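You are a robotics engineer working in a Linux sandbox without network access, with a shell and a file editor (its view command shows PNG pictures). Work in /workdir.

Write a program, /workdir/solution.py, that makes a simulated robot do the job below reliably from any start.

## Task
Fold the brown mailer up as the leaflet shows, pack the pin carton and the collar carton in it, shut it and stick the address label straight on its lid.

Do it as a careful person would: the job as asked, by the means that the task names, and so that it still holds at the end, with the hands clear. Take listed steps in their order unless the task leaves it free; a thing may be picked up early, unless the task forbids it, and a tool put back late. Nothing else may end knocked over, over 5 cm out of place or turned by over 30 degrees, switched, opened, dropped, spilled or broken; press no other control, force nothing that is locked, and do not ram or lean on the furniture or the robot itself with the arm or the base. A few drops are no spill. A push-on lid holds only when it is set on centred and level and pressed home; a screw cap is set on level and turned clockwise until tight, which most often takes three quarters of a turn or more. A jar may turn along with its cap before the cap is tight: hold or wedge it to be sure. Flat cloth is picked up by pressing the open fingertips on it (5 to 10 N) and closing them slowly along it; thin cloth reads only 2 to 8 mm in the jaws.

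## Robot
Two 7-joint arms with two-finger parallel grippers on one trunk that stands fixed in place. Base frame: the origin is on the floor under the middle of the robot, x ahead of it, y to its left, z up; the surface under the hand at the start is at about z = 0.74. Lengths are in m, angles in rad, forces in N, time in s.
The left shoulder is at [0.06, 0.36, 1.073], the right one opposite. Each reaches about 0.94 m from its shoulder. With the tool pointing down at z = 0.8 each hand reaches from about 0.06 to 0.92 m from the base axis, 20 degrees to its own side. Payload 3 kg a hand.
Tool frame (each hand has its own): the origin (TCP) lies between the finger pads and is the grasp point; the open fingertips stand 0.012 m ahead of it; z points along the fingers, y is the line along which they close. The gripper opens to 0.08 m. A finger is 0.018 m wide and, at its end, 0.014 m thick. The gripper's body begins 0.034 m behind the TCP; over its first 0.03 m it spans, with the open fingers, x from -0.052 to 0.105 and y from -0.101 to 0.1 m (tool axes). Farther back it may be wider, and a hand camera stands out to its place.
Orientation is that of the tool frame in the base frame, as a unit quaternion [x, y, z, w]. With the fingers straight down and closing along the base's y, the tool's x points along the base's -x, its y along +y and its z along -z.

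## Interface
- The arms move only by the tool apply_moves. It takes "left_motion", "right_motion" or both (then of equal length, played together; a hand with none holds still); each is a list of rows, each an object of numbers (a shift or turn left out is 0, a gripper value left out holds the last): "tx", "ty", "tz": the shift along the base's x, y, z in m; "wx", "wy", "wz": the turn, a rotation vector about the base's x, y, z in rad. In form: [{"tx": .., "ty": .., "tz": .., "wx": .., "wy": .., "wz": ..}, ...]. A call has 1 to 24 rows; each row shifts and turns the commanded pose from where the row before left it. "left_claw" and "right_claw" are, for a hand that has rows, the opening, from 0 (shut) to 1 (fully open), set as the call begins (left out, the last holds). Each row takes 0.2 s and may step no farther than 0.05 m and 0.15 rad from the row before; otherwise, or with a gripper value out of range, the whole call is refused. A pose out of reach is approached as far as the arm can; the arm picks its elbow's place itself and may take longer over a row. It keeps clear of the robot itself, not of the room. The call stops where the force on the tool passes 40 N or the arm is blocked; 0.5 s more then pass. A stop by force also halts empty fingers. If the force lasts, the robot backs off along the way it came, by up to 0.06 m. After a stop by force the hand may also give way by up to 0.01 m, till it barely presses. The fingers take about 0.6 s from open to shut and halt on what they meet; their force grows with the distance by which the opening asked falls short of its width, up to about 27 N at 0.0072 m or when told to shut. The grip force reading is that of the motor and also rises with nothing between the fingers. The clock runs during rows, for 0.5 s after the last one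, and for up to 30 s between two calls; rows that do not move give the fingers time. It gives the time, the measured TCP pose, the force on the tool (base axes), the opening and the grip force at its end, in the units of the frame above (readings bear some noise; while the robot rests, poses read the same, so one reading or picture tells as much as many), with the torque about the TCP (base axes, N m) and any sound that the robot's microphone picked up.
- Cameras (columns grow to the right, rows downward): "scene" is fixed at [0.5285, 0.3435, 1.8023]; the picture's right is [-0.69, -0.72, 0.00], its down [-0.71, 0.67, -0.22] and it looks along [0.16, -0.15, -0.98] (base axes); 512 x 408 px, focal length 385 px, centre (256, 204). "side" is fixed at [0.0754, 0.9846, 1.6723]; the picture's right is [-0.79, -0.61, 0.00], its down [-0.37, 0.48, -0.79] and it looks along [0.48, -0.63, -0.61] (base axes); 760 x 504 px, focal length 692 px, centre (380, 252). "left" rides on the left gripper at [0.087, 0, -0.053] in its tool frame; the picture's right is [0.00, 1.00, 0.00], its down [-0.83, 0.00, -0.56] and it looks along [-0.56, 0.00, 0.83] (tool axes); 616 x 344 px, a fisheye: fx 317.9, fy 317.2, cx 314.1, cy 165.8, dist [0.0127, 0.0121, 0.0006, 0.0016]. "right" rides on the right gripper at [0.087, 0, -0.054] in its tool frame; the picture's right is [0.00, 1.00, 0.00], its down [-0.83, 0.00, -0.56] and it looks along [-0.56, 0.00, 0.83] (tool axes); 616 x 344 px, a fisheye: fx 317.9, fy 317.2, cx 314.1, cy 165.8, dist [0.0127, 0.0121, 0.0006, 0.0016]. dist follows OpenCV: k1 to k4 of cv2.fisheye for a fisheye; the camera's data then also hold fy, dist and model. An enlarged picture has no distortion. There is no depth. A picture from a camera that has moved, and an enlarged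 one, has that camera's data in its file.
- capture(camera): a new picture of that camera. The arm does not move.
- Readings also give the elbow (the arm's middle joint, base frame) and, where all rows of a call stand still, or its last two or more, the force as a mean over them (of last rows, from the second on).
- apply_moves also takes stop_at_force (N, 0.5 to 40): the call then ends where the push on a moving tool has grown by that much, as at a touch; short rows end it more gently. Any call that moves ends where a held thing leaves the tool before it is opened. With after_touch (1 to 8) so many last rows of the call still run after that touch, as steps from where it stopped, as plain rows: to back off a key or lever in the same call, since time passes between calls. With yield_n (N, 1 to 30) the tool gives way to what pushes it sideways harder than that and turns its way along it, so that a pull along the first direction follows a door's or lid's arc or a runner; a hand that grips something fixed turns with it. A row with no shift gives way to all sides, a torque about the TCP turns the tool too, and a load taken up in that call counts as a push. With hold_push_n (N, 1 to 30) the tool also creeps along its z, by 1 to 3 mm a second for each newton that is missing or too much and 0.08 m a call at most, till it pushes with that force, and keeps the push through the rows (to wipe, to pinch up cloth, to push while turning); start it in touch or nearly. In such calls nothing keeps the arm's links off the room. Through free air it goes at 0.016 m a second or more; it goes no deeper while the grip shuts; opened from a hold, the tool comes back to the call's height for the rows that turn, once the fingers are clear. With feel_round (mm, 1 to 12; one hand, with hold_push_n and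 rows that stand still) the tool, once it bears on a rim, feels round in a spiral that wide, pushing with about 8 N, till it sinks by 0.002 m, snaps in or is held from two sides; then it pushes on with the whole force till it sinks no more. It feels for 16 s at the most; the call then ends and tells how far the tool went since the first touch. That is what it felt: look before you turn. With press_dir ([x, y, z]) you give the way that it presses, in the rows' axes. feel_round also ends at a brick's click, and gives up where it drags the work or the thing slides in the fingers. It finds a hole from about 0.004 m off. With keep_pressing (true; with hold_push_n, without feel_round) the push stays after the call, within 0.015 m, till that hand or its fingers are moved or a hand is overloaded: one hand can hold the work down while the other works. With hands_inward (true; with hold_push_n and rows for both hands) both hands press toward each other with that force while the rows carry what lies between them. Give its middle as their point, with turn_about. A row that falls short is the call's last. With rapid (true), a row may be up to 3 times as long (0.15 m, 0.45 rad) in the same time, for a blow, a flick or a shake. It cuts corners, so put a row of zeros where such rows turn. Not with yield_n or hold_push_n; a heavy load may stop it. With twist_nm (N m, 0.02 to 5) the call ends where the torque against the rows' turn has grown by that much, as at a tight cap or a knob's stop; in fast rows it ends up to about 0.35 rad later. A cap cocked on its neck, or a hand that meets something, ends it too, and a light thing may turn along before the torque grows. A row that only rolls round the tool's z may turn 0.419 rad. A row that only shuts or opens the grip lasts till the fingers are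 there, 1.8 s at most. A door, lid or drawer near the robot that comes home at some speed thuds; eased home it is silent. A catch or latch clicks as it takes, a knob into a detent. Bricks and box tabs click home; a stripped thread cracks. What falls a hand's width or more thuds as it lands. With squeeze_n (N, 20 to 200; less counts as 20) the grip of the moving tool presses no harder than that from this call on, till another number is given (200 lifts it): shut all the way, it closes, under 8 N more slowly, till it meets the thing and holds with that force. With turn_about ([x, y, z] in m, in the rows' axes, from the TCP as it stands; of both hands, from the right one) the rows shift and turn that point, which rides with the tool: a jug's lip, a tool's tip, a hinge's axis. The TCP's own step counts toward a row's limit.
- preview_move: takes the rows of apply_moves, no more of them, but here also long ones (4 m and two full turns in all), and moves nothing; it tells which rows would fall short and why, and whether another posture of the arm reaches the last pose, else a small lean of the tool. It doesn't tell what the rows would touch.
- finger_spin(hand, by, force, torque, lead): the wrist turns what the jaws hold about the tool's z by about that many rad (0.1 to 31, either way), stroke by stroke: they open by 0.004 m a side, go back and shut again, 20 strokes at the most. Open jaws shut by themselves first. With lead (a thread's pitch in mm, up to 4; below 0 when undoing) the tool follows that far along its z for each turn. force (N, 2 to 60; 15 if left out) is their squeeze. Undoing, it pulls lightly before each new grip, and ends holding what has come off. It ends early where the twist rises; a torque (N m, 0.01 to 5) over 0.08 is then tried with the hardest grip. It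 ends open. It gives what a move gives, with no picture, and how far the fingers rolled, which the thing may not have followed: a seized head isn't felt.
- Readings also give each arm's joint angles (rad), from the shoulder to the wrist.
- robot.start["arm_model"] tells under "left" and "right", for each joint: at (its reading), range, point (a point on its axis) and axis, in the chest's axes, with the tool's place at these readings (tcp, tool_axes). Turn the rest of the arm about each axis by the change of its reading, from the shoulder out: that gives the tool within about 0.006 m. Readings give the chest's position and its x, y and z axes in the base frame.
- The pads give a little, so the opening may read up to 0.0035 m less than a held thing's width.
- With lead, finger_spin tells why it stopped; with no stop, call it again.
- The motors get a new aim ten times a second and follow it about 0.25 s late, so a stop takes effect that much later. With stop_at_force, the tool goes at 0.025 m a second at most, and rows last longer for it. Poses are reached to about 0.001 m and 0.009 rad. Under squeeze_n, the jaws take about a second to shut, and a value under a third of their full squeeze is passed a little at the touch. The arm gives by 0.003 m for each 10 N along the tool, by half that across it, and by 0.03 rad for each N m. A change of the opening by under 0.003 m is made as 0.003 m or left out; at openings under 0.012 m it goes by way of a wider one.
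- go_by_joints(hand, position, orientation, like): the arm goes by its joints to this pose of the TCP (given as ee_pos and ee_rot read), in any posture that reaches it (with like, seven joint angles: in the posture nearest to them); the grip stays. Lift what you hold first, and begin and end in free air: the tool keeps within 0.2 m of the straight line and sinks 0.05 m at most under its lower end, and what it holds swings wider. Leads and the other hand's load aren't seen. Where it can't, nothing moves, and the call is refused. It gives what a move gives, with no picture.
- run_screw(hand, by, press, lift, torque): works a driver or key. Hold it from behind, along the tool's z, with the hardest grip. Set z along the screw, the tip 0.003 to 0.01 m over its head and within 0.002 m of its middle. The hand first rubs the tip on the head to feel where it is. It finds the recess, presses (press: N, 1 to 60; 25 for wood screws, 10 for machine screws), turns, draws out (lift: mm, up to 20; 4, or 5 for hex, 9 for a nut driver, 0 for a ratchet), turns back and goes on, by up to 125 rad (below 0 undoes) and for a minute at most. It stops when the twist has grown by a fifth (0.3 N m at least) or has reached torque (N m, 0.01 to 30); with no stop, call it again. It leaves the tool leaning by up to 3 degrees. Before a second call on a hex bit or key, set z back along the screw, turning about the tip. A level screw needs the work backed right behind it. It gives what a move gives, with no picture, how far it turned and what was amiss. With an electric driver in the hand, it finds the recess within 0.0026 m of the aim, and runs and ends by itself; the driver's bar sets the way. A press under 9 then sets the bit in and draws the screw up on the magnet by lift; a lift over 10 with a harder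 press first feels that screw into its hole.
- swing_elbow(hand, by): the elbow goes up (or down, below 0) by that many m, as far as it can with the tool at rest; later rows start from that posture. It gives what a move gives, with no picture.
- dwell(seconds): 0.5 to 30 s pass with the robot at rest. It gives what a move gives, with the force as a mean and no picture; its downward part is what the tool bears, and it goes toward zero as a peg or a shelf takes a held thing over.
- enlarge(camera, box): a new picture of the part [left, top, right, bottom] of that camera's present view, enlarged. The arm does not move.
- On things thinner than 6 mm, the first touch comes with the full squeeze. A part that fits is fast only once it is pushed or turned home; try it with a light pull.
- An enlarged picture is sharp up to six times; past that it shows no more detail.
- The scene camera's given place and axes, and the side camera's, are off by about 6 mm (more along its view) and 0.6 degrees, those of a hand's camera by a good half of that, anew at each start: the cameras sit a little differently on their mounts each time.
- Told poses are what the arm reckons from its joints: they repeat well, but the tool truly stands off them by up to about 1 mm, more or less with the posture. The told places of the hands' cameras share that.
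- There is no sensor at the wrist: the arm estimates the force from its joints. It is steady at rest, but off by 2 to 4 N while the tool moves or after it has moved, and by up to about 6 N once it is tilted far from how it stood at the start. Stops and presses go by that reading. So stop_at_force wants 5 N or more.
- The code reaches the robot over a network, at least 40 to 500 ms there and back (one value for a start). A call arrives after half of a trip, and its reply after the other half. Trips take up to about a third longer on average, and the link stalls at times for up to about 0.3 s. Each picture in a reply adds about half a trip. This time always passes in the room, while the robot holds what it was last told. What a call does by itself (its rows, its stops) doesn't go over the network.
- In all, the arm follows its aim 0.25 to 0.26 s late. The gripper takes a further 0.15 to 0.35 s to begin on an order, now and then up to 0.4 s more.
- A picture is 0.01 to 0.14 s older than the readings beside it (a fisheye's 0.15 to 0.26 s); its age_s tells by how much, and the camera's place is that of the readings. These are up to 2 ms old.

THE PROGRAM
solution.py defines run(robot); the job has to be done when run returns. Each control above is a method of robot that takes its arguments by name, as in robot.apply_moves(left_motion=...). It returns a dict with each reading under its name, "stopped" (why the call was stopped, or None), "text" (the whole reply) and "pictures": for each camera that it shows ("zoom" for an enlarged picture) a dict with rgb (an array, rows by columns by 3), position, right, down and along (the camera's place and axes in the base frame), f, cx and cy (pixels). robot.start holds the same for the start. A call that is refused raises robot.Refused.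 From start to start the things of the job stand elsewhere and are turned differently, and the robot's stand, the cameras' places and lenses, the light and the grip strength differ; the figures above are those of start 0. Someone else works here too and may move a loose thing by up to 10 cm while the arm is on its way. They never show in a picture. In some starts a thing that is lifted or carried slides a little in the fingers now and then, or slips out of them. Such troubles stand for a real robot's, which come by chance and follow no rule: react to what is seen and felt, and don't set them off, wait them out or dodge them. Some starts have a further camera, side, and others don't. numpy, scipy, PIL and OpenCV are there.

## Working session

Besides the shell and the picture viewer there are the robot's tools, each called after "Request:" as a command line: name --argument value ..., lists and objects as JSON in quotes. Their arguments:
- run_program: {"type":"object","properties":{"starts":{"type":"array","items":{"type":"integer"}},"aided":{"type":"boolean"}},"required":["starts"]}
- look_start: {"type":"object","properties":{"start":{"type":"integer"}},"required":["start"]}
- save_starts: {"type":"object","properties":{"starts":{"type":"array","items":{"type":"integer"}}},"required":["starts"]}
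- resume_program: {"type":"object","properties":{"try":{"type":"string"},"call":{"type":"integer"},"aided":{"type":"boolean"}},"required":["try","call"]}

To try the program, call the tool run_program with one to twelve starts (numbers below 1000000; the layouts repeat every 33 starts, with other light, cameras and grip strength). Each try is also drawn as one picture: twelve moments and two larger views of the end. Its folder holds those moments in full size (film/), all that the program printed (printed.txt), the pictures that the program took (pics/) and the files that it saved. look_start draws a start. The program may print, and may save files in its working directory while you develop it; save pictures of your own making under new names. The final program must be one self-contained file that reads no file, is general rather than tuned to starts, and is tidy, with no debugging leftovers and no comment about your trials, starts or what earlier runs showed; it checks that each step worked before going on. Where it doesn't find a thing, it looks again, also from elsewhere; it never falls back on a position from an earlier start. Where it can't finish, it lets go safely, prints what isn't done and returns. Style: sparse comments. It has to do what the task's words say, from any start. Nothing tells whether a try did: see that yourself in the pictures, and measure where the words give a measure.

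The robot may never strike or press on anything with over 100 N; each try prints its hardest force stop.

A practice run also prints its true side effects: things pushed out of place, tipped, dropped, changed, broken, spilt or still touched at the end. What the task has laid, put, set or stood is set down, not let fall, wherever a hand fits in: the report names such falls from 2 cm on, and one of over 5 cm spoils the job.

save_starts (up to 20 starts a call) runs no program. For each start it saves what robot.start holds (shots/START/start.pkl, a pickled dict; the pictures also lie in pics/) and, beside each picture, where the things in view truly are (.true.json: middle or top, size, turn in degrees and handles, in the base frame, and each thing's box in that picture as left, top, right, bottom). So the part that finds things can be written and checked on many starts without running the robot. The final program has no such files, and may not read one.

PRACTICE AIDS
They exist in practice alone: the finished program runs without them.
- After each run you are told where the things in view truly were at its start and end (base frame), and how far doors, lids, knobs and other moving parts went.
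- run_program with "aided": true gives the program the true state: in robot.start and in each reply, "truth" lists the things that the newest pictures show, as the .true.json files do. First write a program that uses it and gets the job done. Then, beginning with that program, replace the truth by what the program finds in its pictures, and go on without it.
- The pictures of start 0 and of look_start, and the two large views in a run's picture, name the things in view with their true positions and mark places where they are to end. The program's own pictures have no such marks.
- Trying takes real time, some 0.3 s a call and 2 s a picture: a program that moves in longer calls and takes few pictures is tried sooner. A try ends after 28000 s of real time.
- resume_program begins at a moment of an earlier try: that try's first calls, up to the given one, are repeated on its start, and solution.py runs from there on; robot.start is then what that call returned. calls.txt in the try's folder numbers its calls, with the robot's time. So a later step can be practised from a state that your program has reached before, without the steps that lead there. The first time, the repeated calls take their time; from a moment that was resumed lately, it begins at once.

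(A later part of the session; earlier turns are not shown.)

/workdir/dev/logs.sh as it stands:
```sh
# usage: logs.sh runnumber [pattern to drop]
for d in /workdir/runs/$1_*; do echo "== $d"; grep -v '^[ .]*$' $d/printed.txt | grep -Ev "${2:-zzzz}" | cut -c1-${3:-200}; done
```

```bash
cd /workdir; bash dev/logs.sh 049 'heard|\] (raise|turn|roll|fold|shut) [a-z ]*$' 170
```

```text
== /workdir/runs/049_start1
[25] survey t=33 blank [501. -34. 119.] err [0.6 0.6 0. ] cartons [([-0.4,  0.8,  0.1]), ([ 0.6,  1.7, -0.7])] edge 302.0 places [([480.,  60.]), ([545.,  60.])] room 61 
[33]   STOPPED ['fetch_carton'] stopped in row 5 (left hand): the held thing left the tool; the commanded pose is now the measured one
[33] set the collar carton aside: the left hand was stopped
[86]   look t=139 at [501. -34. 119.] err [0.7 0.6 0. ] misfit [6] 
[112]   look t=189 at [491. -43.  62.] err [0.  1.1 0. ] misfit [15] 
[140]   look t=247 at [477.  56.  -1.] err [0.3 0.4 0.1] misfit [41] 
[171]   look t=309 at [478.  57.  -1.] err [0.3 0.4 0.2] misfit [12, 9099] fw=89 lfe=-26 rfe=-26
[206]   look t=391 at [473.  42.  -2.] err [ 0.4  0.6 -0.2] misfit [39991, 19] fw=88 lfe=-25 rfe=-25
[241]   look t=475 at [473.  40.  -3.] err [0.  0.7 0.1] misfit [0, 42386] bw=84 fw=88 lbe=-10 lfe=-25 rbe=-10 rfe=-25 tf=18
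[258]   look t=510 at [545.  61. -90.] err [-0.4  0.3  0.5] misfit [46] bw=78 fw=89 lbe=-10 lfe=-25 rbe=-10 rfe=-25 tf=18
[298]   look t=603 at [544.  62. -90.] err [-0.1  0.6  0.5] misfit [24, 1065, 24, 1070] bw=76 fw=89 lbe=-10 lfe=-25 rbe=85 rfe=87 tf=18
[338]   look t=700 at [543.  61. -89.] err [-0.3  0.4 -0.4] misfit [25, 1180, 3008, 3008] bw=74 fw=89 lbe=-10 lfe=-25 rbe=85 rfe=90 tf=18
[378]   look t=800 at [542.  62. -89.] err [-0.5  0.5 -0.1] misfit [156, 1128, 156, 1232] bw=75 fw=89 lbe=86 lfe=87 rbe=85 rfe=90 tf=18
[383]    unmoved [  0. 462.]
[418]   look t=897 at [540.  62. -88.] err [0.  0.6 0.6] misfit [142, 1249, 137, 142] bw=74 fw=89 lbe=87 lfe=88 rbe=85 rfe=90 tf=18
[423]    unmoved [  0. 405.]
[458]   look t=994 at [538.  62. -88.] err [-0.5 -0.1  0. ] misfit [151, 1262, 151, 151] bw=74 fw=89 lbe=87 lfe=88 rbe=85 rfe=90 tf=18
[463]    unmoved [  0. 442.]
[498]   look t=1091 at [537.  62. -88.] err [0.5 0.2 0.3] misfit [140, 1260, 140, 140] bw=74 fw=89 lbe=87 lfe=90 rbe=85 rfe=90 tf=18
Stopped: couldn't turn the ears in. Not done: fold the mailer up, pack the cartons, shut the mailer, stick the label on.
[499] end address label [ 430. -116.   75.] yaw 2.0 tilt 0
[499] end pin carton [-500.   98.   10.] yaw -92.0 tilt 0
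[499] end collar carton [-504.  -36.    9.] yaw 88.0 tilt 0
[499] bw=74 fw=89 lbe=87 lfe=90 rbe=85 rfe=90 tf=18
[499] end t=1091
== /workdir/runs/049_start17
[27] survey t=37 blank [763.  17.  79.] err [0.7 0.3 0.3] cartons [([-0.5, -0.5,  0.3]), ([ 0.3,  0.2, -0.5])] edge 500.0 places [([678.,  60.]), ([585.,   0.])] room 48 
[63]   look t=104 at [763.  17.  79.] err [0.6 0.4 0.3] misfit [10] 
[91]   look t=163 at [670.  67.   5.] err [ 1.4 -0.   0.6] misfit [34] 
[122]   look t=224 at [672.  68.   5.] err [ 1.8  0.6 -0. ] misfit [18, 8057] fw=86 lfe=-13 rfe=-13
[157]   look t=309 at [672.  67.   4.] err [1.4 1.  0.1] misfit [0, 46170] bw=84 fw=86 lbe=-9 lfe=-13 rbe=-9 rfe=-13 tf=18
[174]   look t=347 at [586.   3. -90.] err [ 0.6 -0.2  0.4] misfit [0] bw=78 fw=86 lbe=-9 lfe=-13 rbe=-9 rfe=-13 tf=18
[214]   look t=441 at [586.   3. -89.] err [ 0.8 -0.5  0.6] misfit [0, 860, 0, 865] bw=75 fw=86 lbe=-9 lfe=-13 rbe=85 rfe=87 tf=18
[254]   look t=542 at [586.   4. -89.] err [0.7 0.1 0.8] misfit [0, 886, 0, 0] bw=73 fw=86 lbe=-9 lfe=-13 rbe=85 rfe=89 tf=17
[294]   look t=645 at [585.   4. -89.] err [0.4 0.4 0.8] misfit [0, 562, 0, 0] bw=70 fw=86 lbe=-9 lfe=-12 rbe=77 rfe=90 tf=17
[334]   look t=748 at [585.   5. -89.] err [0.6 0.7 0.4] misfit [0, 632, 0, 1050] bw=75 fw=86 lbe=87 lfe=87 rbe=77 rfe=90 tf=17
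[374]   look t=844 at [584.   5. -88.] err [ 0.5 -0.1  0.7] misfit [0, 513, 0, 0] bw=74 fw=86 lbe=87 lfe=89 rbe=77 rfe=90 tf=17
[414]   look t=941 at [584.   5. -88.] err [1.1 0.1 0.2] misfit [0, 1075, 0, 0] bw=74 fw=86 lbe=87 lfe=89 rbe=77 rfe=90 tf=17
[454]   look t=1040 at [584.   5. -87.] err [1.  0.4 0.7] misfit [0, 1078, 0, 0] bw=74 fw=86 lbe=87 lfe=90 rbe=77 rfe=90 tf=17
Stopped: couldn't turn the ears in. Not done: fold the mailer up, pack the cartons, shut the mailer, stick the label on.
[455] end address label [346. 166.  75.] yaw 5.0 tilt 0
[455] end pin carton [-561.   12.   10.] yaw -92.0 tilt 0
[455] end collar carton [-557.  149.    9.] yaw -93.0 tilt 0
[455] bw=74 fw=86 lbe=87 lfe=90 rbe=77 rfe=90 tf=17
[455] end t=1040
== /workdir/runs/049_start30
[26] survey t=34 blank [640. 178. 124.] err [ 0.6 -0.2  0.2] cartons [([ 0. ,  0.1, -1.9]), ([-0.4, -0.6,  0.5])] edge 452.0 places [([630., 210.]), ([530., 230.])] room 
[62]   look t=102 at [640. 178. 124.] err [ 0.6 -0.2  0.2] misfit [26] 
[93]   look t=170 at [617. 145.  30.] err [ 0.4 -0.4 -0.2] misfit [36] 
[119]   look t=219 at [631. 214.   3.] err [ 0.6 -0.5  0.2] misfit [42] 
[150]   look t=281 at [632. 216.   3.] err [ 0.1 -0.2  0.4] misfit [21, 9288] fw=86 lfe=-13 rfe=-13
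[185]   look t=364 at [632. 215.   3.] err [ 0.3 -0.2 -0.2] misfit [33, 42879] bw=84 fw=86 lbe=-9 lfe=-13 rbe=-9 rfe=-13 tf=18
[202]   look t=401 at [530. 230. -90.] err [-0.4  0.5 -0. ] misfit [0] bw=77 fw=86 lbe=-9 lfe=-13 rbe=-9 rfe=-13 tf=17
[242]   look t=493 at [528. 230. -90.] err [-0.6  0.1 -0.1] misfit [0, 704, 181, 887] bw=74 fw=86 lbe=-9 lfe=-12 rbe=85 rfe=87 tf=17
[282]   look t=594 at [528. 230. -90.] err [-0.3  0.3 -0.2] misfit [0, 793, 245, 1038] bw=75 fw=86 lbe=86 lfe=87 rbe=85 rfe=87 tf=17
[310]   look t=668 at [527. 231. -90.] err [-0.1  0.4 -0.1] misfit [0, 7560] bw=75 fw=86 lbe=86 lfe=87 rbe=85 rfe=87 riw=13 row=48 tf=17
[334]   STOPPED ['seat_tab'] stopped in row 2 (right hand): the held thing left the tool; the commanded pose is now the measured one
[349]   look t=748 at [527. 231. -89.] err [-0.1  0.3 -0.4] misfit [911, 3613, 11441] bw=88 fw=88 lbe=85 lfe=87 rbe=89 rfe=89 riw=88 row=90 rwt=92 tf=17
[354]    unmoved [1734. 1030.]
[354] roll a side wall in: the mailer has moved
[363]   look t=783 at [527. 231. -90.] err [ 0.5  0.2 -0.6] misfit [0, 4437, 0] bw=88 fw=88 lbe=85 lfe=87 rbe=89 rfe=89 riw=88 row=90 rwt=92 tf=17
[393]   STOPPED ['seat_tab'] stopped in row 2 (right hand): the force on the tool passed its limit at 40 N (the readings are from after the
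[393] roll a side wall in: the right hand was stopped
[405]   look t=866 at [530. 232. -89.] err [-0.1 -0.1 -0.6] misfit [0, 3762, 0] bw=89 fw=90 lbe=85 lfe=87 rbe=89 rfe=89 riw=86 row=90 rwt=94 tf=17
[457]   look t=967 at [532. 233. -87.] err [-0.5  0.1 -0.2] misfit [0, 3743, 0] bw=89 fw=90 lbe=85 lfe=86 rbe=89 rfe=90 riw=85 row=90 rwt=94 tf=17
Stopped: couldn't roll a side wall in. Not done: fold the mailer up, pack the cartons, shut the mailer, stick the label on.
[458] end address label [373.  92.  75.] yaw 13.0 tilt 0
[458] end pin carton [-482.   19.   10.] yaw 87.0 tilt 0
[458] end collar carton [-477.  155.    9.] yaw 87.0 tilt 0
[458] bw=89 fw=90 lbe=85 lfe=86 rbe=89 rfe=90 riw=85 row=90 rwt=94 tf=17
[458] end t=967
== /workdir/runs/049_start9
[26] survey t=44 blank [631. 128.  94.] err [ 1.  -0.   0.3] cartons [([ 0.4, -2.5, -0.4]), ([ 0.5,  0.2, -0.1])] edge 452.0 places [([630.,  90.]), ([530., 140.])] room 
[48] set the pin carton aside: the fingers missed the pin carton
[62]   STOPPED ['fetch_carton'] stopped in row 9 (left hand): the held thing left the tool; the commanded pose is now the measured one
[62] set the pin carton aside: the left hand was stopped
[86]   look t=185 at [631. 128.  94.] err [0.9 0.1 0.3] misfit [8] 
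[110]   look t=235 at [636. 127.  92.] err [ 0.6 -0.4  0.3] misfit [11] 
[140]   look t=314 at [623.  87.   1.] err [ 1.3 -0.6 -0.1] misfit [36] 
[171]   look t=392 at [625.  88.   1.] err [ 0.9 -1.2  0. ] misfit [0, 9602] fw=87 lfe=-16 rfe=-16
[206]   look t=491 at [626.  87.   0.] err [ 1.5 -0.4  0.2] misfit [0, 40717] bw=86 fw=87 lbe=-11 lfe=-16 rbe=-11 rfe=-16 tf=19
[223]   look t=535 at [530. 141. -90.] err [ 0.   0.1 -0.1] misfit [0] bw=79 fw=87 lbe=-11 lfe=-16 rbe=-11 rfe=-16 tf=19
[263]   look t=646 at [530. 141. -90.] err [ 0.8 -0.8 -0.2] misfit [0, 989, 0, 990] bw=77 fw=88 lbe=-11 lfe=-16 rbe=86 rfe=88 tf=19
[303]   look t=759 at [529. 141. -90.] err [ 0.2 -0.  -0.4] misfit [0, 1041, 0, 0] bw=75 fw=88 lbe=-11 lfe=-16 rbe=86 rfe=89 tf=19
[343]   look t=881 at [529. 141. -90.] err [ 0.9 -0.8  0.5] misfit [0, 1043, 0, 0] bw=75 fw=88 lbe=-11 lfe=-16 rbe=86 rfe=90 tf=19
[383]   look t=995 at [529. 141. -91.] err [ 0.7 -0.   0.5] misfit [0, 640, 0, 0] bw=74 fw=88 lbe=-11 lfe=-16 rbe=86 rfe=90 tf=18
Stopped: couldn't turn the ears in. Not done: fold the mailer up, pack the cartons, shut the mailer, stick the label on.
[384] end address label [384.  47.  75.] yaw 12.0 tilt 0
[384] end pin carton [-456.  126.   10.] yaw -89.0 tilt 0
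[384] end collar carton [-454.   -9.    9.] yaw -89.0 tilt 0
[384] bw=74 fw=88 lbe=-11 lfe=-16 rbe=86 rfe=90 tf=18
[384] end t=995
```

```bash
cd /workdir; wc -l src/*.py; cat src/a_motion.py
```

```text
  302 src/a_motion.py
   78 src/b_model.py
  308 src/c_sight.py
   82 src/d_plan.py
   78 src/dbg.py
  525 src/e_steps.py
  283 src/f_job.py
   36 src/r.py
 1692 total
import math

import cv2
import numpy as np
from scipy.optimize import least_squares
from scipy.spatial.transform import Rotation as Rot

HANDS = ("left", "right")
OTHER = {"left": "right", "right": "left"}

TABLE_Z = 740
TRAVEL_Z = 1060

# Points of the hand in the tool frame (mm).
TIP = (0, 0, 12)
TIP_AHEAD = (-9, 0, 12)  # fingertip edge on the side away from the camera
TIP_BEHIND = (9, 0, 12)


class Failed(Exception):
    """The job can't go on."""


class Mishap(Exception):
    """A step went wrong and may be tried again."""


def cos(a):
    return math.cos(math.radians(a))


def sin(a):
    return math.sin(math.radians(a))


def wrap(a):
    return (a + 180) % 360 - 180


def rot(axis, a):
    return Rot.from_euler(axis, a, degrees=True)


def hand_rot(camera, lean=0.0, towards=None):
    """Fingers down, camera at this bearing, wrist leant towards a bearing (the camera's by default)."""
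    towards = camera if towards is None else towards
    tilt = Rot.from_rotvec(math.radians(lean) * np.array([-sin(towards), cos(towards), 0]))
    return tilt * rot("z", camera) * rot("x", 180)


class Frame:
    """A level frame on the table; all lengths in this program are in mm, angles in degrees."""

    def __init__(self, x, y, z, yaw):
        self.origin = np.array([x, y, z], float)
        self.yaw = yaw
        self.rot = rot("z", yaw)

    def point(self, p):
        return self.origin + self.rot.apply(np.asarray(p, float))

    def local(self, p):
        return self.rot.inv().apply(np.asarray(p, float) - self.origin)

    def pose(self, p, q, at=TIP):
        """The tool pose that puts the hand's point `at` on p."""
        q = self.rot * q
        return self.point(p) - q.apply(np.asarray(at, float)), q


WORLD = Frame(0, 0, 0, 0)


class Chain:
    """One arm's joints. It tells from which posture a path keeps clear of their ends."""

    def __init__(self, start, hand):
        model = start["arm_model"][hand]
        chest, axes = np.array(start["chest position"]), np.array(start["chest axes"])
        self.outward = 1 if hand == "left" else -1
        self.zero, self.range = np.array(model["at"]), np.array(model["range"])
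        self.points = chest + np.array(model["point"]) @ axes
        self.axes = np.array(model["axis"]) @ axes
        self.axes /= np.linalg.norm(self.axes, axis=1)[:, None]
        self.tcp, self.tool = chest + np.array(model["tcp"]) @ axes, (np.array(model["tool_axes"]) @ axes).T

    def forward(self, joints):
        turn, shift, points, axes = np.eye(3), np.zeros(3), [], []
        for point, axis, by in zip(self.points, self.axes, joints - self.zero):
            points.append(turn @ point + shift)
            axes.append(turn @ axis)
            step = cv2.Rodrigues(axes[-1] * by)[0]
            turn, shift = step @ turn, step @ (shift - points[-1]) + points[-1]
        return turn @ self.tcp + shift, turn @ self.tool, np.array(points), np.array(axes)

    def jacobian(self, joints):
        tcp, tool, points, axes = self.forward(joints)
        return tcp, tool, np.vstack([np.cross(axes, tcp - points).T, 0.3 * axes.T])

    def follow(self, joints, poses):
        """The joint angles along a path, each step taken with the least joint motion; None if out of reach."""
        trace = []
        for p, q in poses:
            for _ in range(80):
                tcp, tool, J = self.jacobian(joints)
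                error = np.r_[p / 1000 - tcp, 0.3 * cv2.Rodrigues(q.as_matrix() @ tool.T)[0].ravel()]
                size = np.linalg.norm(error)
                if size < 0.002:
                    break
                joints = joints + J.T @ np.linalg.solve(J @ J.T + 1e-4 * np.eye(6), error * min(1, 0.03 / size))
                trace.append(joints)
            else:
                return None
        return np.array(trace or [joints])

    def swings(self, pose, wrist):
        """The postures that the arm passes through as its elbow swings with the tool held at this pose."""
        p, q = pose
        reach = p / 1000 - self.points[0]
        seed = np.array([math.atan2(reach[1], reach[0]), 0.3, 0, 2, wrist, 1, -0.8])
        _, tool, _, axes = self.forward(seed)
        roll = (Rot.align_vectors([tool[:, 2]], [q.apply([0, 0, 1])])[0] * q).apply([1, 0, 0]) @ tool
        seed[6] += math.atan2(roll[1], roll[0]) * np.sign(axes[6] @ tool[:, 2])
        first = self.follow(seed, [pose])
        if first is None:
            return
        yield first[-1]
        for sign in (1, -1):
            joints, way = first[-1], sign * np.linalg.svd(self.jacobian(first[-1])[2])[2][-1]
            for _ in range(8):
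                free = np.linalg.svd(self.jacobian(joints)[2])[2][-1]
                way = free * np.sign(free @ way)
                trace = self.follow(joints + 0.35 * way, [pose])
                if trace is None:
                    break
                joints = trace[-1]
                yield joints

    def postures(self, poses, wrists=(0,)):
        """(merit, joints) for the first pose, the roomiest for the whole path first."""
        found = []
        for wrist in wrists:
            for joints in self.swings(poses[0], wrist):
                joints = joints - 2 * np.pi * np.round((joints - self.range.mean(1)) / (2 * np.pi))
                trace = self.follow(joints, poses)
                if trace is not None and min(self.forward(j)[2][3][2] for j in trace[::4]) > 1.05:
                    room = min((trace - self.range[:, 0]).min(), (self.range[:, 1] - trace).min(), 0.5)
                    if room > 0.03:
                        twist = 0.05 * abs(joints[2]) + (0.1 * np.abs(trace[:, 4]).max() if len(wrists) == 1 else 0)
                        found.append((room - twist, joints))
        return sorted(found, key=lambda f: -f[0])


class Arms:
    def __init__(self, robot):
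        self.robot = robot
        self.last = robot.start
        self.chains = {hand: Chain(robot.start, hand) for hand in HANDS}
        self.aim = {}
        self.clicks = 0
        self.laden = set()
        self.latest = "left"
        self.sync(*HANDS)

    def pose(self, hand):
        return np.array(self.last[hand + "_ee_pos"]) * 1000, Rot.from_quat(self.last[hand + "_ee_rot"])

    def at(self, hand, point=TIP):
        p, q = self.pose(hand)
        return p + q.apply(np.asarray(point, float))

    def force(self, hand):
        return np.array(self.last[hand + "_contact_force"])

    def width(self, hand):
        return self.last[hand + "_grip_width"] * 1000

    def sync(self, *hands):
        for hand in hands:
            self.aim[hand] = self.pose(hand)

    def latest_first(self):
        return self.latest, OTHER[self.latest]

    def rows(self, paths, speed, spin):
        rows = {hand: [] for hand in paths}
        now = dict(self.aim)
        for i in range(max(map(len, paths.values()))):
            steps = {}
            for hand, path in paths.items():
                p, q = path[min(i, len(path) - 1)]
                steps[hand] = np.r_[(p - now[hand][0]) / 1000, (q * now[hand][1].inv()).as_rotvec()]
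                now[hand] = (p, q)
            seconds = max(max(1000 * np.linalg.norm(s[:3]) / speed, math.degrees(np.linalg.norm(s[3:])) / spin)
                          for s in steps.values())
            n = max(1, math.ceil(seconds / 0.2 - 1e-6))
            for hand, s in steps.items():
                rows[hand] += [dict(zip(("tx", "ty", "tz", "wx", "wy", "wz"), map(float, s / n)))] * n
        return rows, now

    def move(self, paths, speed=200, spin=40, rest=0, jaws=None, **options):
        """Runs each hand through its poses. False if the move was stopped."""
        paths = {hand: path if isinstance(path, list) else [path] for hand, path in paths.items()}
        rows, end = self.rows(paths, speed, spin)
        self.latest = next(iter(paths))
        for hand, opening in (jaws or {}).items():
            options[hand + "_claw"] = float(np.clip(opening / 80, 0, 1))
        rows = {hand: r + [{"tx": 0.0}] * rest for hand, r in rows.items()}
        for i in range(0, len(next(iter(rows.values()))), 24):
            chunk = {hand + "_motion": r[i:i + 24] for hand, r in rows.items()}
            self.last = self.robot.apply_moves(**chunk, **options)
            self.clicks += sum(line.startswith("heard") and "click" in line for line in self.last["text"].splitlines())
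            if self.last["stopped"] or "out of reach" in self.last["text"]:
                self.sync(*paths)
                return False
        self.aim = end
        return True

    def go(self, hand, path, jaws=None, **options):
        """A move that has to go through. Card that springs out of the jaws ends a call, but does no harm."""
        path = path if isinstance(path, list) else [path]
        for _ in range(4):
            if self.move({hand: path}, jaws=None if jaws is None else {hand: jaws}, **options):
                return
            if "left the tool" not in (self.last["stopped"] or "") or hand in self.laden:
                break
            path = path[np.argmin([np.linalg.norm(p - self.aim[hand][0]) for p, _ in path]):]
        raise Mishap(f"the {hand} hand was stopped")

    def entry(self, hand, pose):
        """A pose with the fingers down, high over this one and within easy reach."""
        p, q = pose
        shoulder = 1000 * self.chains[hand].points[0][:2]
        out = p[:2] - shoulder
        return (np.r_[shoulder + out * min(1, 690 / np.linalg.norm(out)), TRAVEL_Z],
                Rot.align_vectors([[0, 0, -1]], [q.apply([0, 0, 1])])[0] * q)

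    def ready(self, hand, poses, level=False):
        """Goes, high over everything, to a posture that suits these poses; it ends over the first.

        With level, the hand works lying down and goes straight to the first pose, with its wrist either way up.
        """
        p, q = self.aim[hand]
        if p[2] < TRAVEL_Z - 40:
            self.move({hand: (self.entry(hand, (p, q))[0], q)})
        if not level and poses[0][0][2] < TRAVEL_Z - 20:
            poses = [self.entry(hand, poses[0])] + poses
        p, q = poses[0]
        for _, joints in self.chains[hand].postures(poses, (0, -2, 2) if level else (0,))[:12:2]:
            try:
                self.last = self.robot.go_by_joints(hand=hand, position=(p / 1000).tolist(),
                                                    orientation=q.as_quat().tolist(), like=joints.tolist())
            except self.robot.Refused:
                continue
            self.sync(hand)
            return
        raise Mishap(f"the {hand} arm can't reach its work")

    def reaches(self, hand, poses):
        return bool(self.chains[hand].postures([self.entry(hand, poses[0])] + poses))

    def shifted(self, hand, by):
        p, q = self.aim[hand]
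        return p + by, q

    def open(self, hand, opening):
        self.laden.discard(hand)
        self.move({hand: self.aim[hand]}, rest=4, jaws={hand: opening})
        self.sync(hand)

    def pinch(self, hand):
        self.go(hand, self.aim[hand], rest=7, jaws=0, squeeze_n=20)
        return self.width(hand)

    def wait(self, seconds):
        self.last = self.robot.dwell(seconds=seconds)

    def touch_down(self, hand, depth, level):
        """Sinks until the hand bears on something, which has to be at about this level."""
        self.sync(hand)
        for _ in range(3):
            if self.move({hand: self.shifted(hand, [0, 0, -depth])}, speed=10, stop_at_force=6):
                break
            lowest = min(self.at(hand, edge)[2] for edge in (TIP_AHEAD, TIP_BEHIND))
            if lowest < level + 2.2:
                return
            depth = lowest - level + 5
        raise Mishap(f"the {hand} hand didn't land where it should")

    def press(self, hand, force):
        self.move({hand: self.aim[hand]}, rest=8, hold_push_n=force, keep_pressing=True, press_dir=[0, 0, -1])

    def rise(self, hand, by):
        self.sync(hand)
        self.move({hand: self.shifted(hand, [0, 0, by])}, speed=100)

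    def withdraw(self, hand):
        """Lets go of whatever the hand pinches and backs out along its fingers."""
        self.sync(hand)
        if self.aim[hand][0][2] < TRAVEL_Z - 40:
            self.open(hand, max(self.width(hand) + 12, 30))
            self.move({hand: self.shifted(hand, self.aim[hand][1].apply([0, 0, -70]))}, speed=60)
```

```bash
cd /workdir; cat src/b_model.py; cat src/f_job.py
```

```text
# The mailer's frame: x along the front wall, y towards the lid, the origin under the middle of the base.
HALF_X, HALF_Y = 88.2, 51.4
EAR_X, WING_X = 85, 77
FRONT_Y, LID_Y, TUCK_Y, END_Y = 115, 114.5, 214.2, 272
TOP_X, INNER_X, END_X = 151.3, 158.1, 220
HEIGHT = 64.6

CARTONS = {"pin carton": (86, 48, 20), "collar carton": (70, 44, 19)}
LABEL = (56, 76)
FEEDER = (120, 118, 75)
LABEL_TO_FEEDER = 45
LABEL_X = 17


def mirrored(half):
    return half + [(-x, y) for x, y in reversed(half)]


def slab(outline, low, high):
    return np.array([(x, y, z) for z in (low, high) for x, y in outline], float)


def block(width, depth, low, high):
    return slab(mirrored([(width / 2, -depth / 2), (width / 2, depth / 2)]), low, high)


def make_panels():
    """name: (parent, a point of the crease, the way out from it, outline), all on the flat blank."""
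    panels = {
        "base": (None, None, None, mirrored([(HALF_X, -HALF_Y), (HALF_X, HALF_Y)])),
        "front": ("base", (0, -HALF_Y), (0, -1), mirrored([(EAR_X, -HALF_Y), (EAR_X, -FRONT_Y)])),
        "back": ("base", (0, HALF_Y), (0, 1), mirrored([(EAR_X, HALF_Y), (EAR_X, LID_Y)])),
        "lid": ("back", (0, LID_Y), (0, 1), mirrored([(WING_X, LID_Y), (WING_X, TUCK_Y)])),
        "tuck": ("lid", (0, TUCK_Y), (0, 1),
                 mirrored([(72.7, TUCK_Y), (72.7, 251), (70, 261.5), (62.5, 269), (52, END_Y)])),
    }
    ear = [(EAR_X, 54), (133, 54), (133, 96.5), (108, 112), (EAR_X, 113)]
    wing = [(WING_X, 116), (95, 122), (109, 132), (121, 145), (131.5, 160), (131.5, 190), (WING_X, 208.5)]
    for s in (-1, 1):
        def side(points):
            return [(s * x, y) for x, y in points]

        def strip(x0, y0, x1, y1):
            return side([(x0, -y0), (x1, -y1), (x1, y1), (x0, y0)])

        panels.update({
            ("front ear", s): ("front", (s * EAR_X, 0), (s, 0), side([(x, -y) for x, y in ear])),
            ("back ear", s): ("back", (s * EAR_X, 0), (s, 0), side(ear)),
            ("wing", s): ("lid", (s * WING_X, 0), (s, 0), side(wing)),
            ("outer", s): ("base", (s * HALF_X, 0), (s, 0), strip(HALF_X, 53.5, TOP_X, 53.5)),
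            ("top", s): (("outer", s), (s * TOP_X, 0), (s, 0), strip(TOP_X, 50.5, INNER_X, 50.5)),
            ("inner", s): (("top", s), (s * INNER_X, 0), (s, 0), strip(INNER_X, 49, END_X, 46.7)),
        })
    return panels


PANELS = make_panels()


def mailer_pieces(frame, folds):
    """The corners of each panel of the mailer with these fold angles."""
    placed, pieces = {None: (frame.rot.as_matrix(), frame.origin)}, []
    for name, (parent, crease, out, outline) in PANELS.items():
        turn, shift = placed[parent]
        if folds.get(name):
            pivot = np.array([*crease, 1.5])
            fold = cv2.Rodrigues(math.radians(folds[name]) * np.array([out[1], -out[0], 0]))[0]
            turn, shift = turn @ fold, shift + turn @ (pivot - fold @ pivot)
        placed[name] = turn, shift
        pieces.append(slab(outline, 0, 3) @ turn.T + shift)
    return pieces


def carton_pieces(name, frame):
    length, width, height = CARTONS[name]
    return [frame.point(block(length, width, 0, height))]


PARKED = {"left": WORLD.pose([380, 600, 1048], hand_rot(135)), "right": WORLD.pose([380, -540, 1048], hand_rot(225))}
TRIES = 4


def both(name, angle):
    return {(name, s): angle for s in (1, -1)}


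class Job:
    def __init__(self, robot):
        self.arms = Arms(robot)
        self.eyes = Eyes(robot)
        self.box = self.table = self.places = None
        self.folds, self.seen_folds, self.cartons = {}, {}, {}

    def park(self):
        for hand in self.arms.latest_first():
            self.arms.ready(hand, [PARKED[hand]])

    def let_go(self):
        for hand in self.arms.latest_first():
            self.arms.withdraw(hand)

    def tries(self, what, step):
        """Repeats a step until it tells that its work is done."""
        for _ in range(TRIES):
            try:
                if step():
                    return
            except Mishap as mishap:
                note(f"{what}: {mishap}")
                self.let_go()
        raise Failed(f"couldn't {what}")

    def find(self, what, spot, hands):
        """Looks with the scene camera, then with the hands' cameras from one place after another."""
        found = spot(self.eyes.view("scene"))
        if found is None:
            self.park()
            found = spot(self.eyes.view("scene"))
        for hand in hands:
            side = self.arms.chains[hand].outward
            for x, y, camera in ((430, 500, 180), (430, 250, 180), (400, 30, 180), (620, 450, 110), (620, 150, 110)):
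                if found is None:
                    self.arms.ready(hand, [WORLD.pose([x, side * y, 1048], hand_rot(side * camera))])
                    found = spot(self.eyes.view(hand))
                    if found is not None or y == 150:
                        self.park()
        if found is None:
            raise Failed(f"can't find {what}")
        return found

    def watch(self, middle, back=110, aside=300, camera=110, lean=15):
        """Views of this point from the scene camera and from a hand high up on either side."""
        for hand in self.arms.latest_first():
            side = self.arms.chains[hand].outward
            x, y = np.clip(middle[0] - back, 330, 620), middle[1] + side * aside
            self.arms.ready(hand, [WORLD.pose([x, y, 1048], hand_rot(side * camera, lean))])
        self.arms.wait(0.5)
        return self.views(middle)

    def views(self, middle):
        return [self.eyes.close_up(middle, 300)] + [self.eyes.view(hand) for hand in HANDS]

    def find_mailer(self, folds):
        def spot(view):
            score, *place = spot_mailer(view, folds)
            return frame_at(place) if score > 0.6 else None

        return self.find("the mailer", spot, HANDS)

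    def look(self, *others):
        """Measures the mailer, which has the folds that it had or one of these other sets."""
        for _ in range(3):
            views = self.watch(self.box.point([0, 30, 30]))
            results = [(*measure_mailer(views, folds, self.box), folds) for folds in (*others, self.folds)]
            box, seen_folds, misfit, folds = min(results, key=lambda result: result[2])
            dbg_look(self, results)
            if misfit < 2500:
                self.box, self.seen_folds, self.folds = box, seen_folds, folds
                return
            self.box = self.find_mailer(self.folds)
        raise Failed("the mailer doesn't look as it should")

    def unmoved(self):
        pieces = mailer_pieces(self.box, self.seen_folds)
        views = [self.eyes.close_up(self.box.point([0, 30, 30]), 300)]
        views += [self.eyes.view(hand) for hand in HANDS if self.arms.pose(hand)[0][2] > TRAVEL_Z - 40]
        misfits = [view.misfit(pieces) for view in views]
        note(f"   unmoved {np.round(misfits)}", 1 if max(misfits) > 200 else 2)
        if max(misfits) > 600:
            raise Mishap("the mailer has moved")

    def find_carton(self, name):
        return self.find(f"the {name}", lambda view: spot_carton(view, name), ["left"])

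    def carton_look(self, name):
        return lambda near: spot_carton(self.eyes.view("left"), name, near)

    def find_label(self):
        return self.find("the label", spot_label, ["right"])

    def survey(self):
        def step():
            self.park()
            views.append(self.eyes.view("scene"))
            blank = self.find_mailer({})
            middle = blank.point([0, 50, 0])
            near = self.watch(middle) + self.watch(middle, 170, 170, 180, 0)
            self.box = self.eyes.calibrate(near, blank)
            views.extend(near)
            return self.box is not None

        views = []
        self.tries("measure the blank", step)
        self.park()
        self.arms.wait(0.5)
        views += [self.eyes.view(hand) for hand in HANDS]
        self.cartons = {name: self.find_carton(name) for name in CARTONS}
        loose = mailer_pieces(self.box, {}) + [carton_pieces(*carton)[0] for carton in self.cartons.items()]
        self.table = Table(views, loose, [self.find_label().point(block(*LABEL, 0, 0))])
        edge = self.table.edge
        self.places = (self.table.work_place(FIRST_ROOM, 0, edge + np.array([178, 170, 190]), 60),
                       self.table.work_place(SECOND_ROOM, -90, max(560, edge + 85) + np.array([0, -15, 15, -30]), 0))
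        dbg_survey(self)

    def clear_away(self):
        """Sets the cartons aside, beyond the room that the folding takes."""
        way = self.table.route(FLAT_BLANK, 42, self.box, self.places[0])
        limit = 60 + max(placed(rim(FLAT_BLANK), way).imag.max(), self.places[0].origin[1] + 430,
                         self.places[1].origin[1] + 345)

        def step(name):
            self.cartons[name] = carton = self.find_carton(name)
            if carton.origin[1] > limit and hold_on(self.arms, carton)[1] == 0:
                return True
            others = [frame for other, frame in self.cartons.items() if other != name]
            park_carton(self.arms, name, carton, self.table.free_spot(limit + 15, others), self.carton_look(name))
            self.park()
            return False

        for name in sorted(CARTONS, key=lambda name: -self.cartons[name].origin[1]):
            self.tries(f"set the {name} aside", lambda: step(name))

    def is_at(self, place, within, turned):
        return (np.linalg.norm(self.box.origin - place.origin) < within
                and abs(wrap(self.box.yaw - place.yaw)) < turned)

    def bring_blank(self):
        for _ in range(8):
            self.look()
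            if self.is_at(self.places[0], 15, 6):
                return
            way = self.table.route(FLAT_BLANK, 42, self.box, self.places[0])
            try:
                slide_blank(self.arms, *best_cage(self.arms, self.table, way), self.unmoved)
            except Mishap as mishap:
                note(f"slide: {mishap}")
                self.let_go()
            self.box = self.find_mailer({})
        raise Failed("couldn't slide the blank into reach")

    def bring_box(self, place):
        def step():
            if not self.is_at(place, 25, 8):
                way = self.table.route(mailer_pieces(WORLD, self.folds), 0, self.box, place)
                try:
                    drag_box(self.arms, self.box, way, self.unmoved)
                    self.box = place
                except Mishap as mishap:
                    note(f"drag: {mishap}")
                    self.let_go()
                    self.box = self.find_mailer(self.folds)
                self.look()
            return self.is_at(place, 25, 8)

        self.tries("draw the box into reach", step)

    def fold(self, what, change, step, *how, halfway=()):
        before = self.folds
        for _ in range(TRIES):
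            try:
                step(self.arms, self.box, *how, self.unmoved)
            except Mishap as mishap:
                note(f"{what}: {mishap}")
                self.let_go()
            note(what)
            self.look(*({**before, **folds} for folds in (change, *halfway)))
            if all(abs(self.seen_folds.get(name, 0) - angle) < 12 + abs(angle) / 8 for name, angle in change.items()):
                self.folds = {**before, **change}
                return
        raise Failed(f"couldn't {what}")

    def fold_up(self):
        self.bring_blank()
        self.fold("raise the front wall", {"front": 88, **both("front ear", -18)}, fold_front)
        self.fold("raise the back wall", {"back": 85, "tuck": 17, **both("back ear", -10)}, fold_back)
        self.bring_box(self.places[1])
        for s in (1, -1):
            front, back = {("front ear", s): 88}, {("back ear", s): 87}
            self.fold("turn the ears in", {**front, **back, "back": 80}, fold_ears, s, halfway=(front, back))
        for s in (1, -1):
            self.bring_box(self.places[1])
            self.fold("raise a side wall", {("outer", s): 49, ("inner", s): 12}, raise_side, s)
            self.fold("roll a side wall in", {("outer", s): 90, ("top", s): 91, ("inner", s): 88, "back": 89},
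                      roll_side, s, s == 1, halfway=[{("outer", s): 44, ("top", s): 53, ("inner", s): 58}])

    def is_packed(self, name, x):
        self.arms.ready("left", [self.box.pose([0, -10, 310], hand_rot(-90))])
        self.arms.wait(0.5)
        return carton_inside(self.eyes.view("left"), name, self.box, x)

    def pack(self):
        def step(name, x):
            self.look()
            if not self.is_packed(name, x):
                self.park()
                pack_carton(self.arms, name, self.find_carton(name), self.box, x, self.carton_look(name),
                            lambda: carton_in_hand(self.eyes.view("left"), name, self.arms.pose("left")))
            return self.is_packed(name, x)

        self.bring_box(self.places[1])
        for name, x in zip(CARTONS, (-24, 28)):
            self.tries(f"pack the {name}", lambda: step(name, x))
        self.look()

    def shut(self):
        for s in (1, -1):
            self.fold("fold a wing in", {("wing", s): 93}, fold_wing, s)
        self.fold("fold the tuck", {"tuck": 50}, fold_tuck)
        self.fold("shut the lid", {"lid": 91.5, "tuck": 88, "back": 91}, shut_lid)

    def label(self):
        def take():
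            self.park()
            rough = self.find_label()
            over = WORLD.pose([*(rough.origin[:2] - [30, 0]), 930], hand_rot(180))
            self.arms.ready("right", [over])
            self.arms.go("right", over, jaws=80, rest=2)
            label = spot_label(self.eyes.view("right"), rough)
            if label is None:
                raise Mishap("the label isn't where it was")
            grip[:] = label_grip(self.arms, label, self.box)
            note(f"label {place_of(label).round(1)} err {terr('address label', label)} grip {grip}")
            self.arms.ready("left", [WORLD.pose([*(label.origin[:2] + [-60, 330]), 1048], hand_rot(90, 15))])
            take_label(self.arms, label, grip, lambda: spot_label(self.eyes.view("left"), label))
            return True

        def views(radius):
            return [self.eyes.close_up(self.box.point([0, 0, 70]), radius), self.eyes.view("left")]

        grip = []
        self.tries("take the label", take)
        self.arms.ready("left", [self.box.pose([-200, 60, 308], hand_rot(180))])
        self.arms.ready("right", laying_path(on_lid(self.box), *grip), level=True)
        box, _, misfit = measure_mailer(views(300), self.folds, self.box)
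        note(f"glance {place_of(box) - place_of(self.box)} {misfit}")
        if misfit < 600 and not self.is_at(box, 4, 3):
            self.box = box
        stick_label(self.arms, self.box, grip, lambda *hold: label_in_hand(views(150), *hold))
        self.look()
        place = label_on_lid(self.views(self.box.point([0, 0, 65])), self.box)
        note(f"label on lid {place}")
        self.park()
        if place is None or abs(place[2]) > 8:
            raise Failed("the label doesn't lie straight on the lid")


def run(robot):
    job = Job(dbg_wrap(robot))
    stages = [("fold the mailer up", (job.survey, job.clear_away, job.fold_up)), ("pack the cartons", (job.pack,)),
              ("shut the mailer", (job.shut,)), ("stick the label on", (job.label,))]
    try:
        while stages:
            for step in stages[0][1]:
                step()
            del stages[0]
    except (Failed, Mishap, robot.Refused) as trouble:
        print(f"Stopped: {trouble}. Not done: {', '.join(name for name, _ in stages)}.")
        job.let_go()
    dbg_end(job)
```

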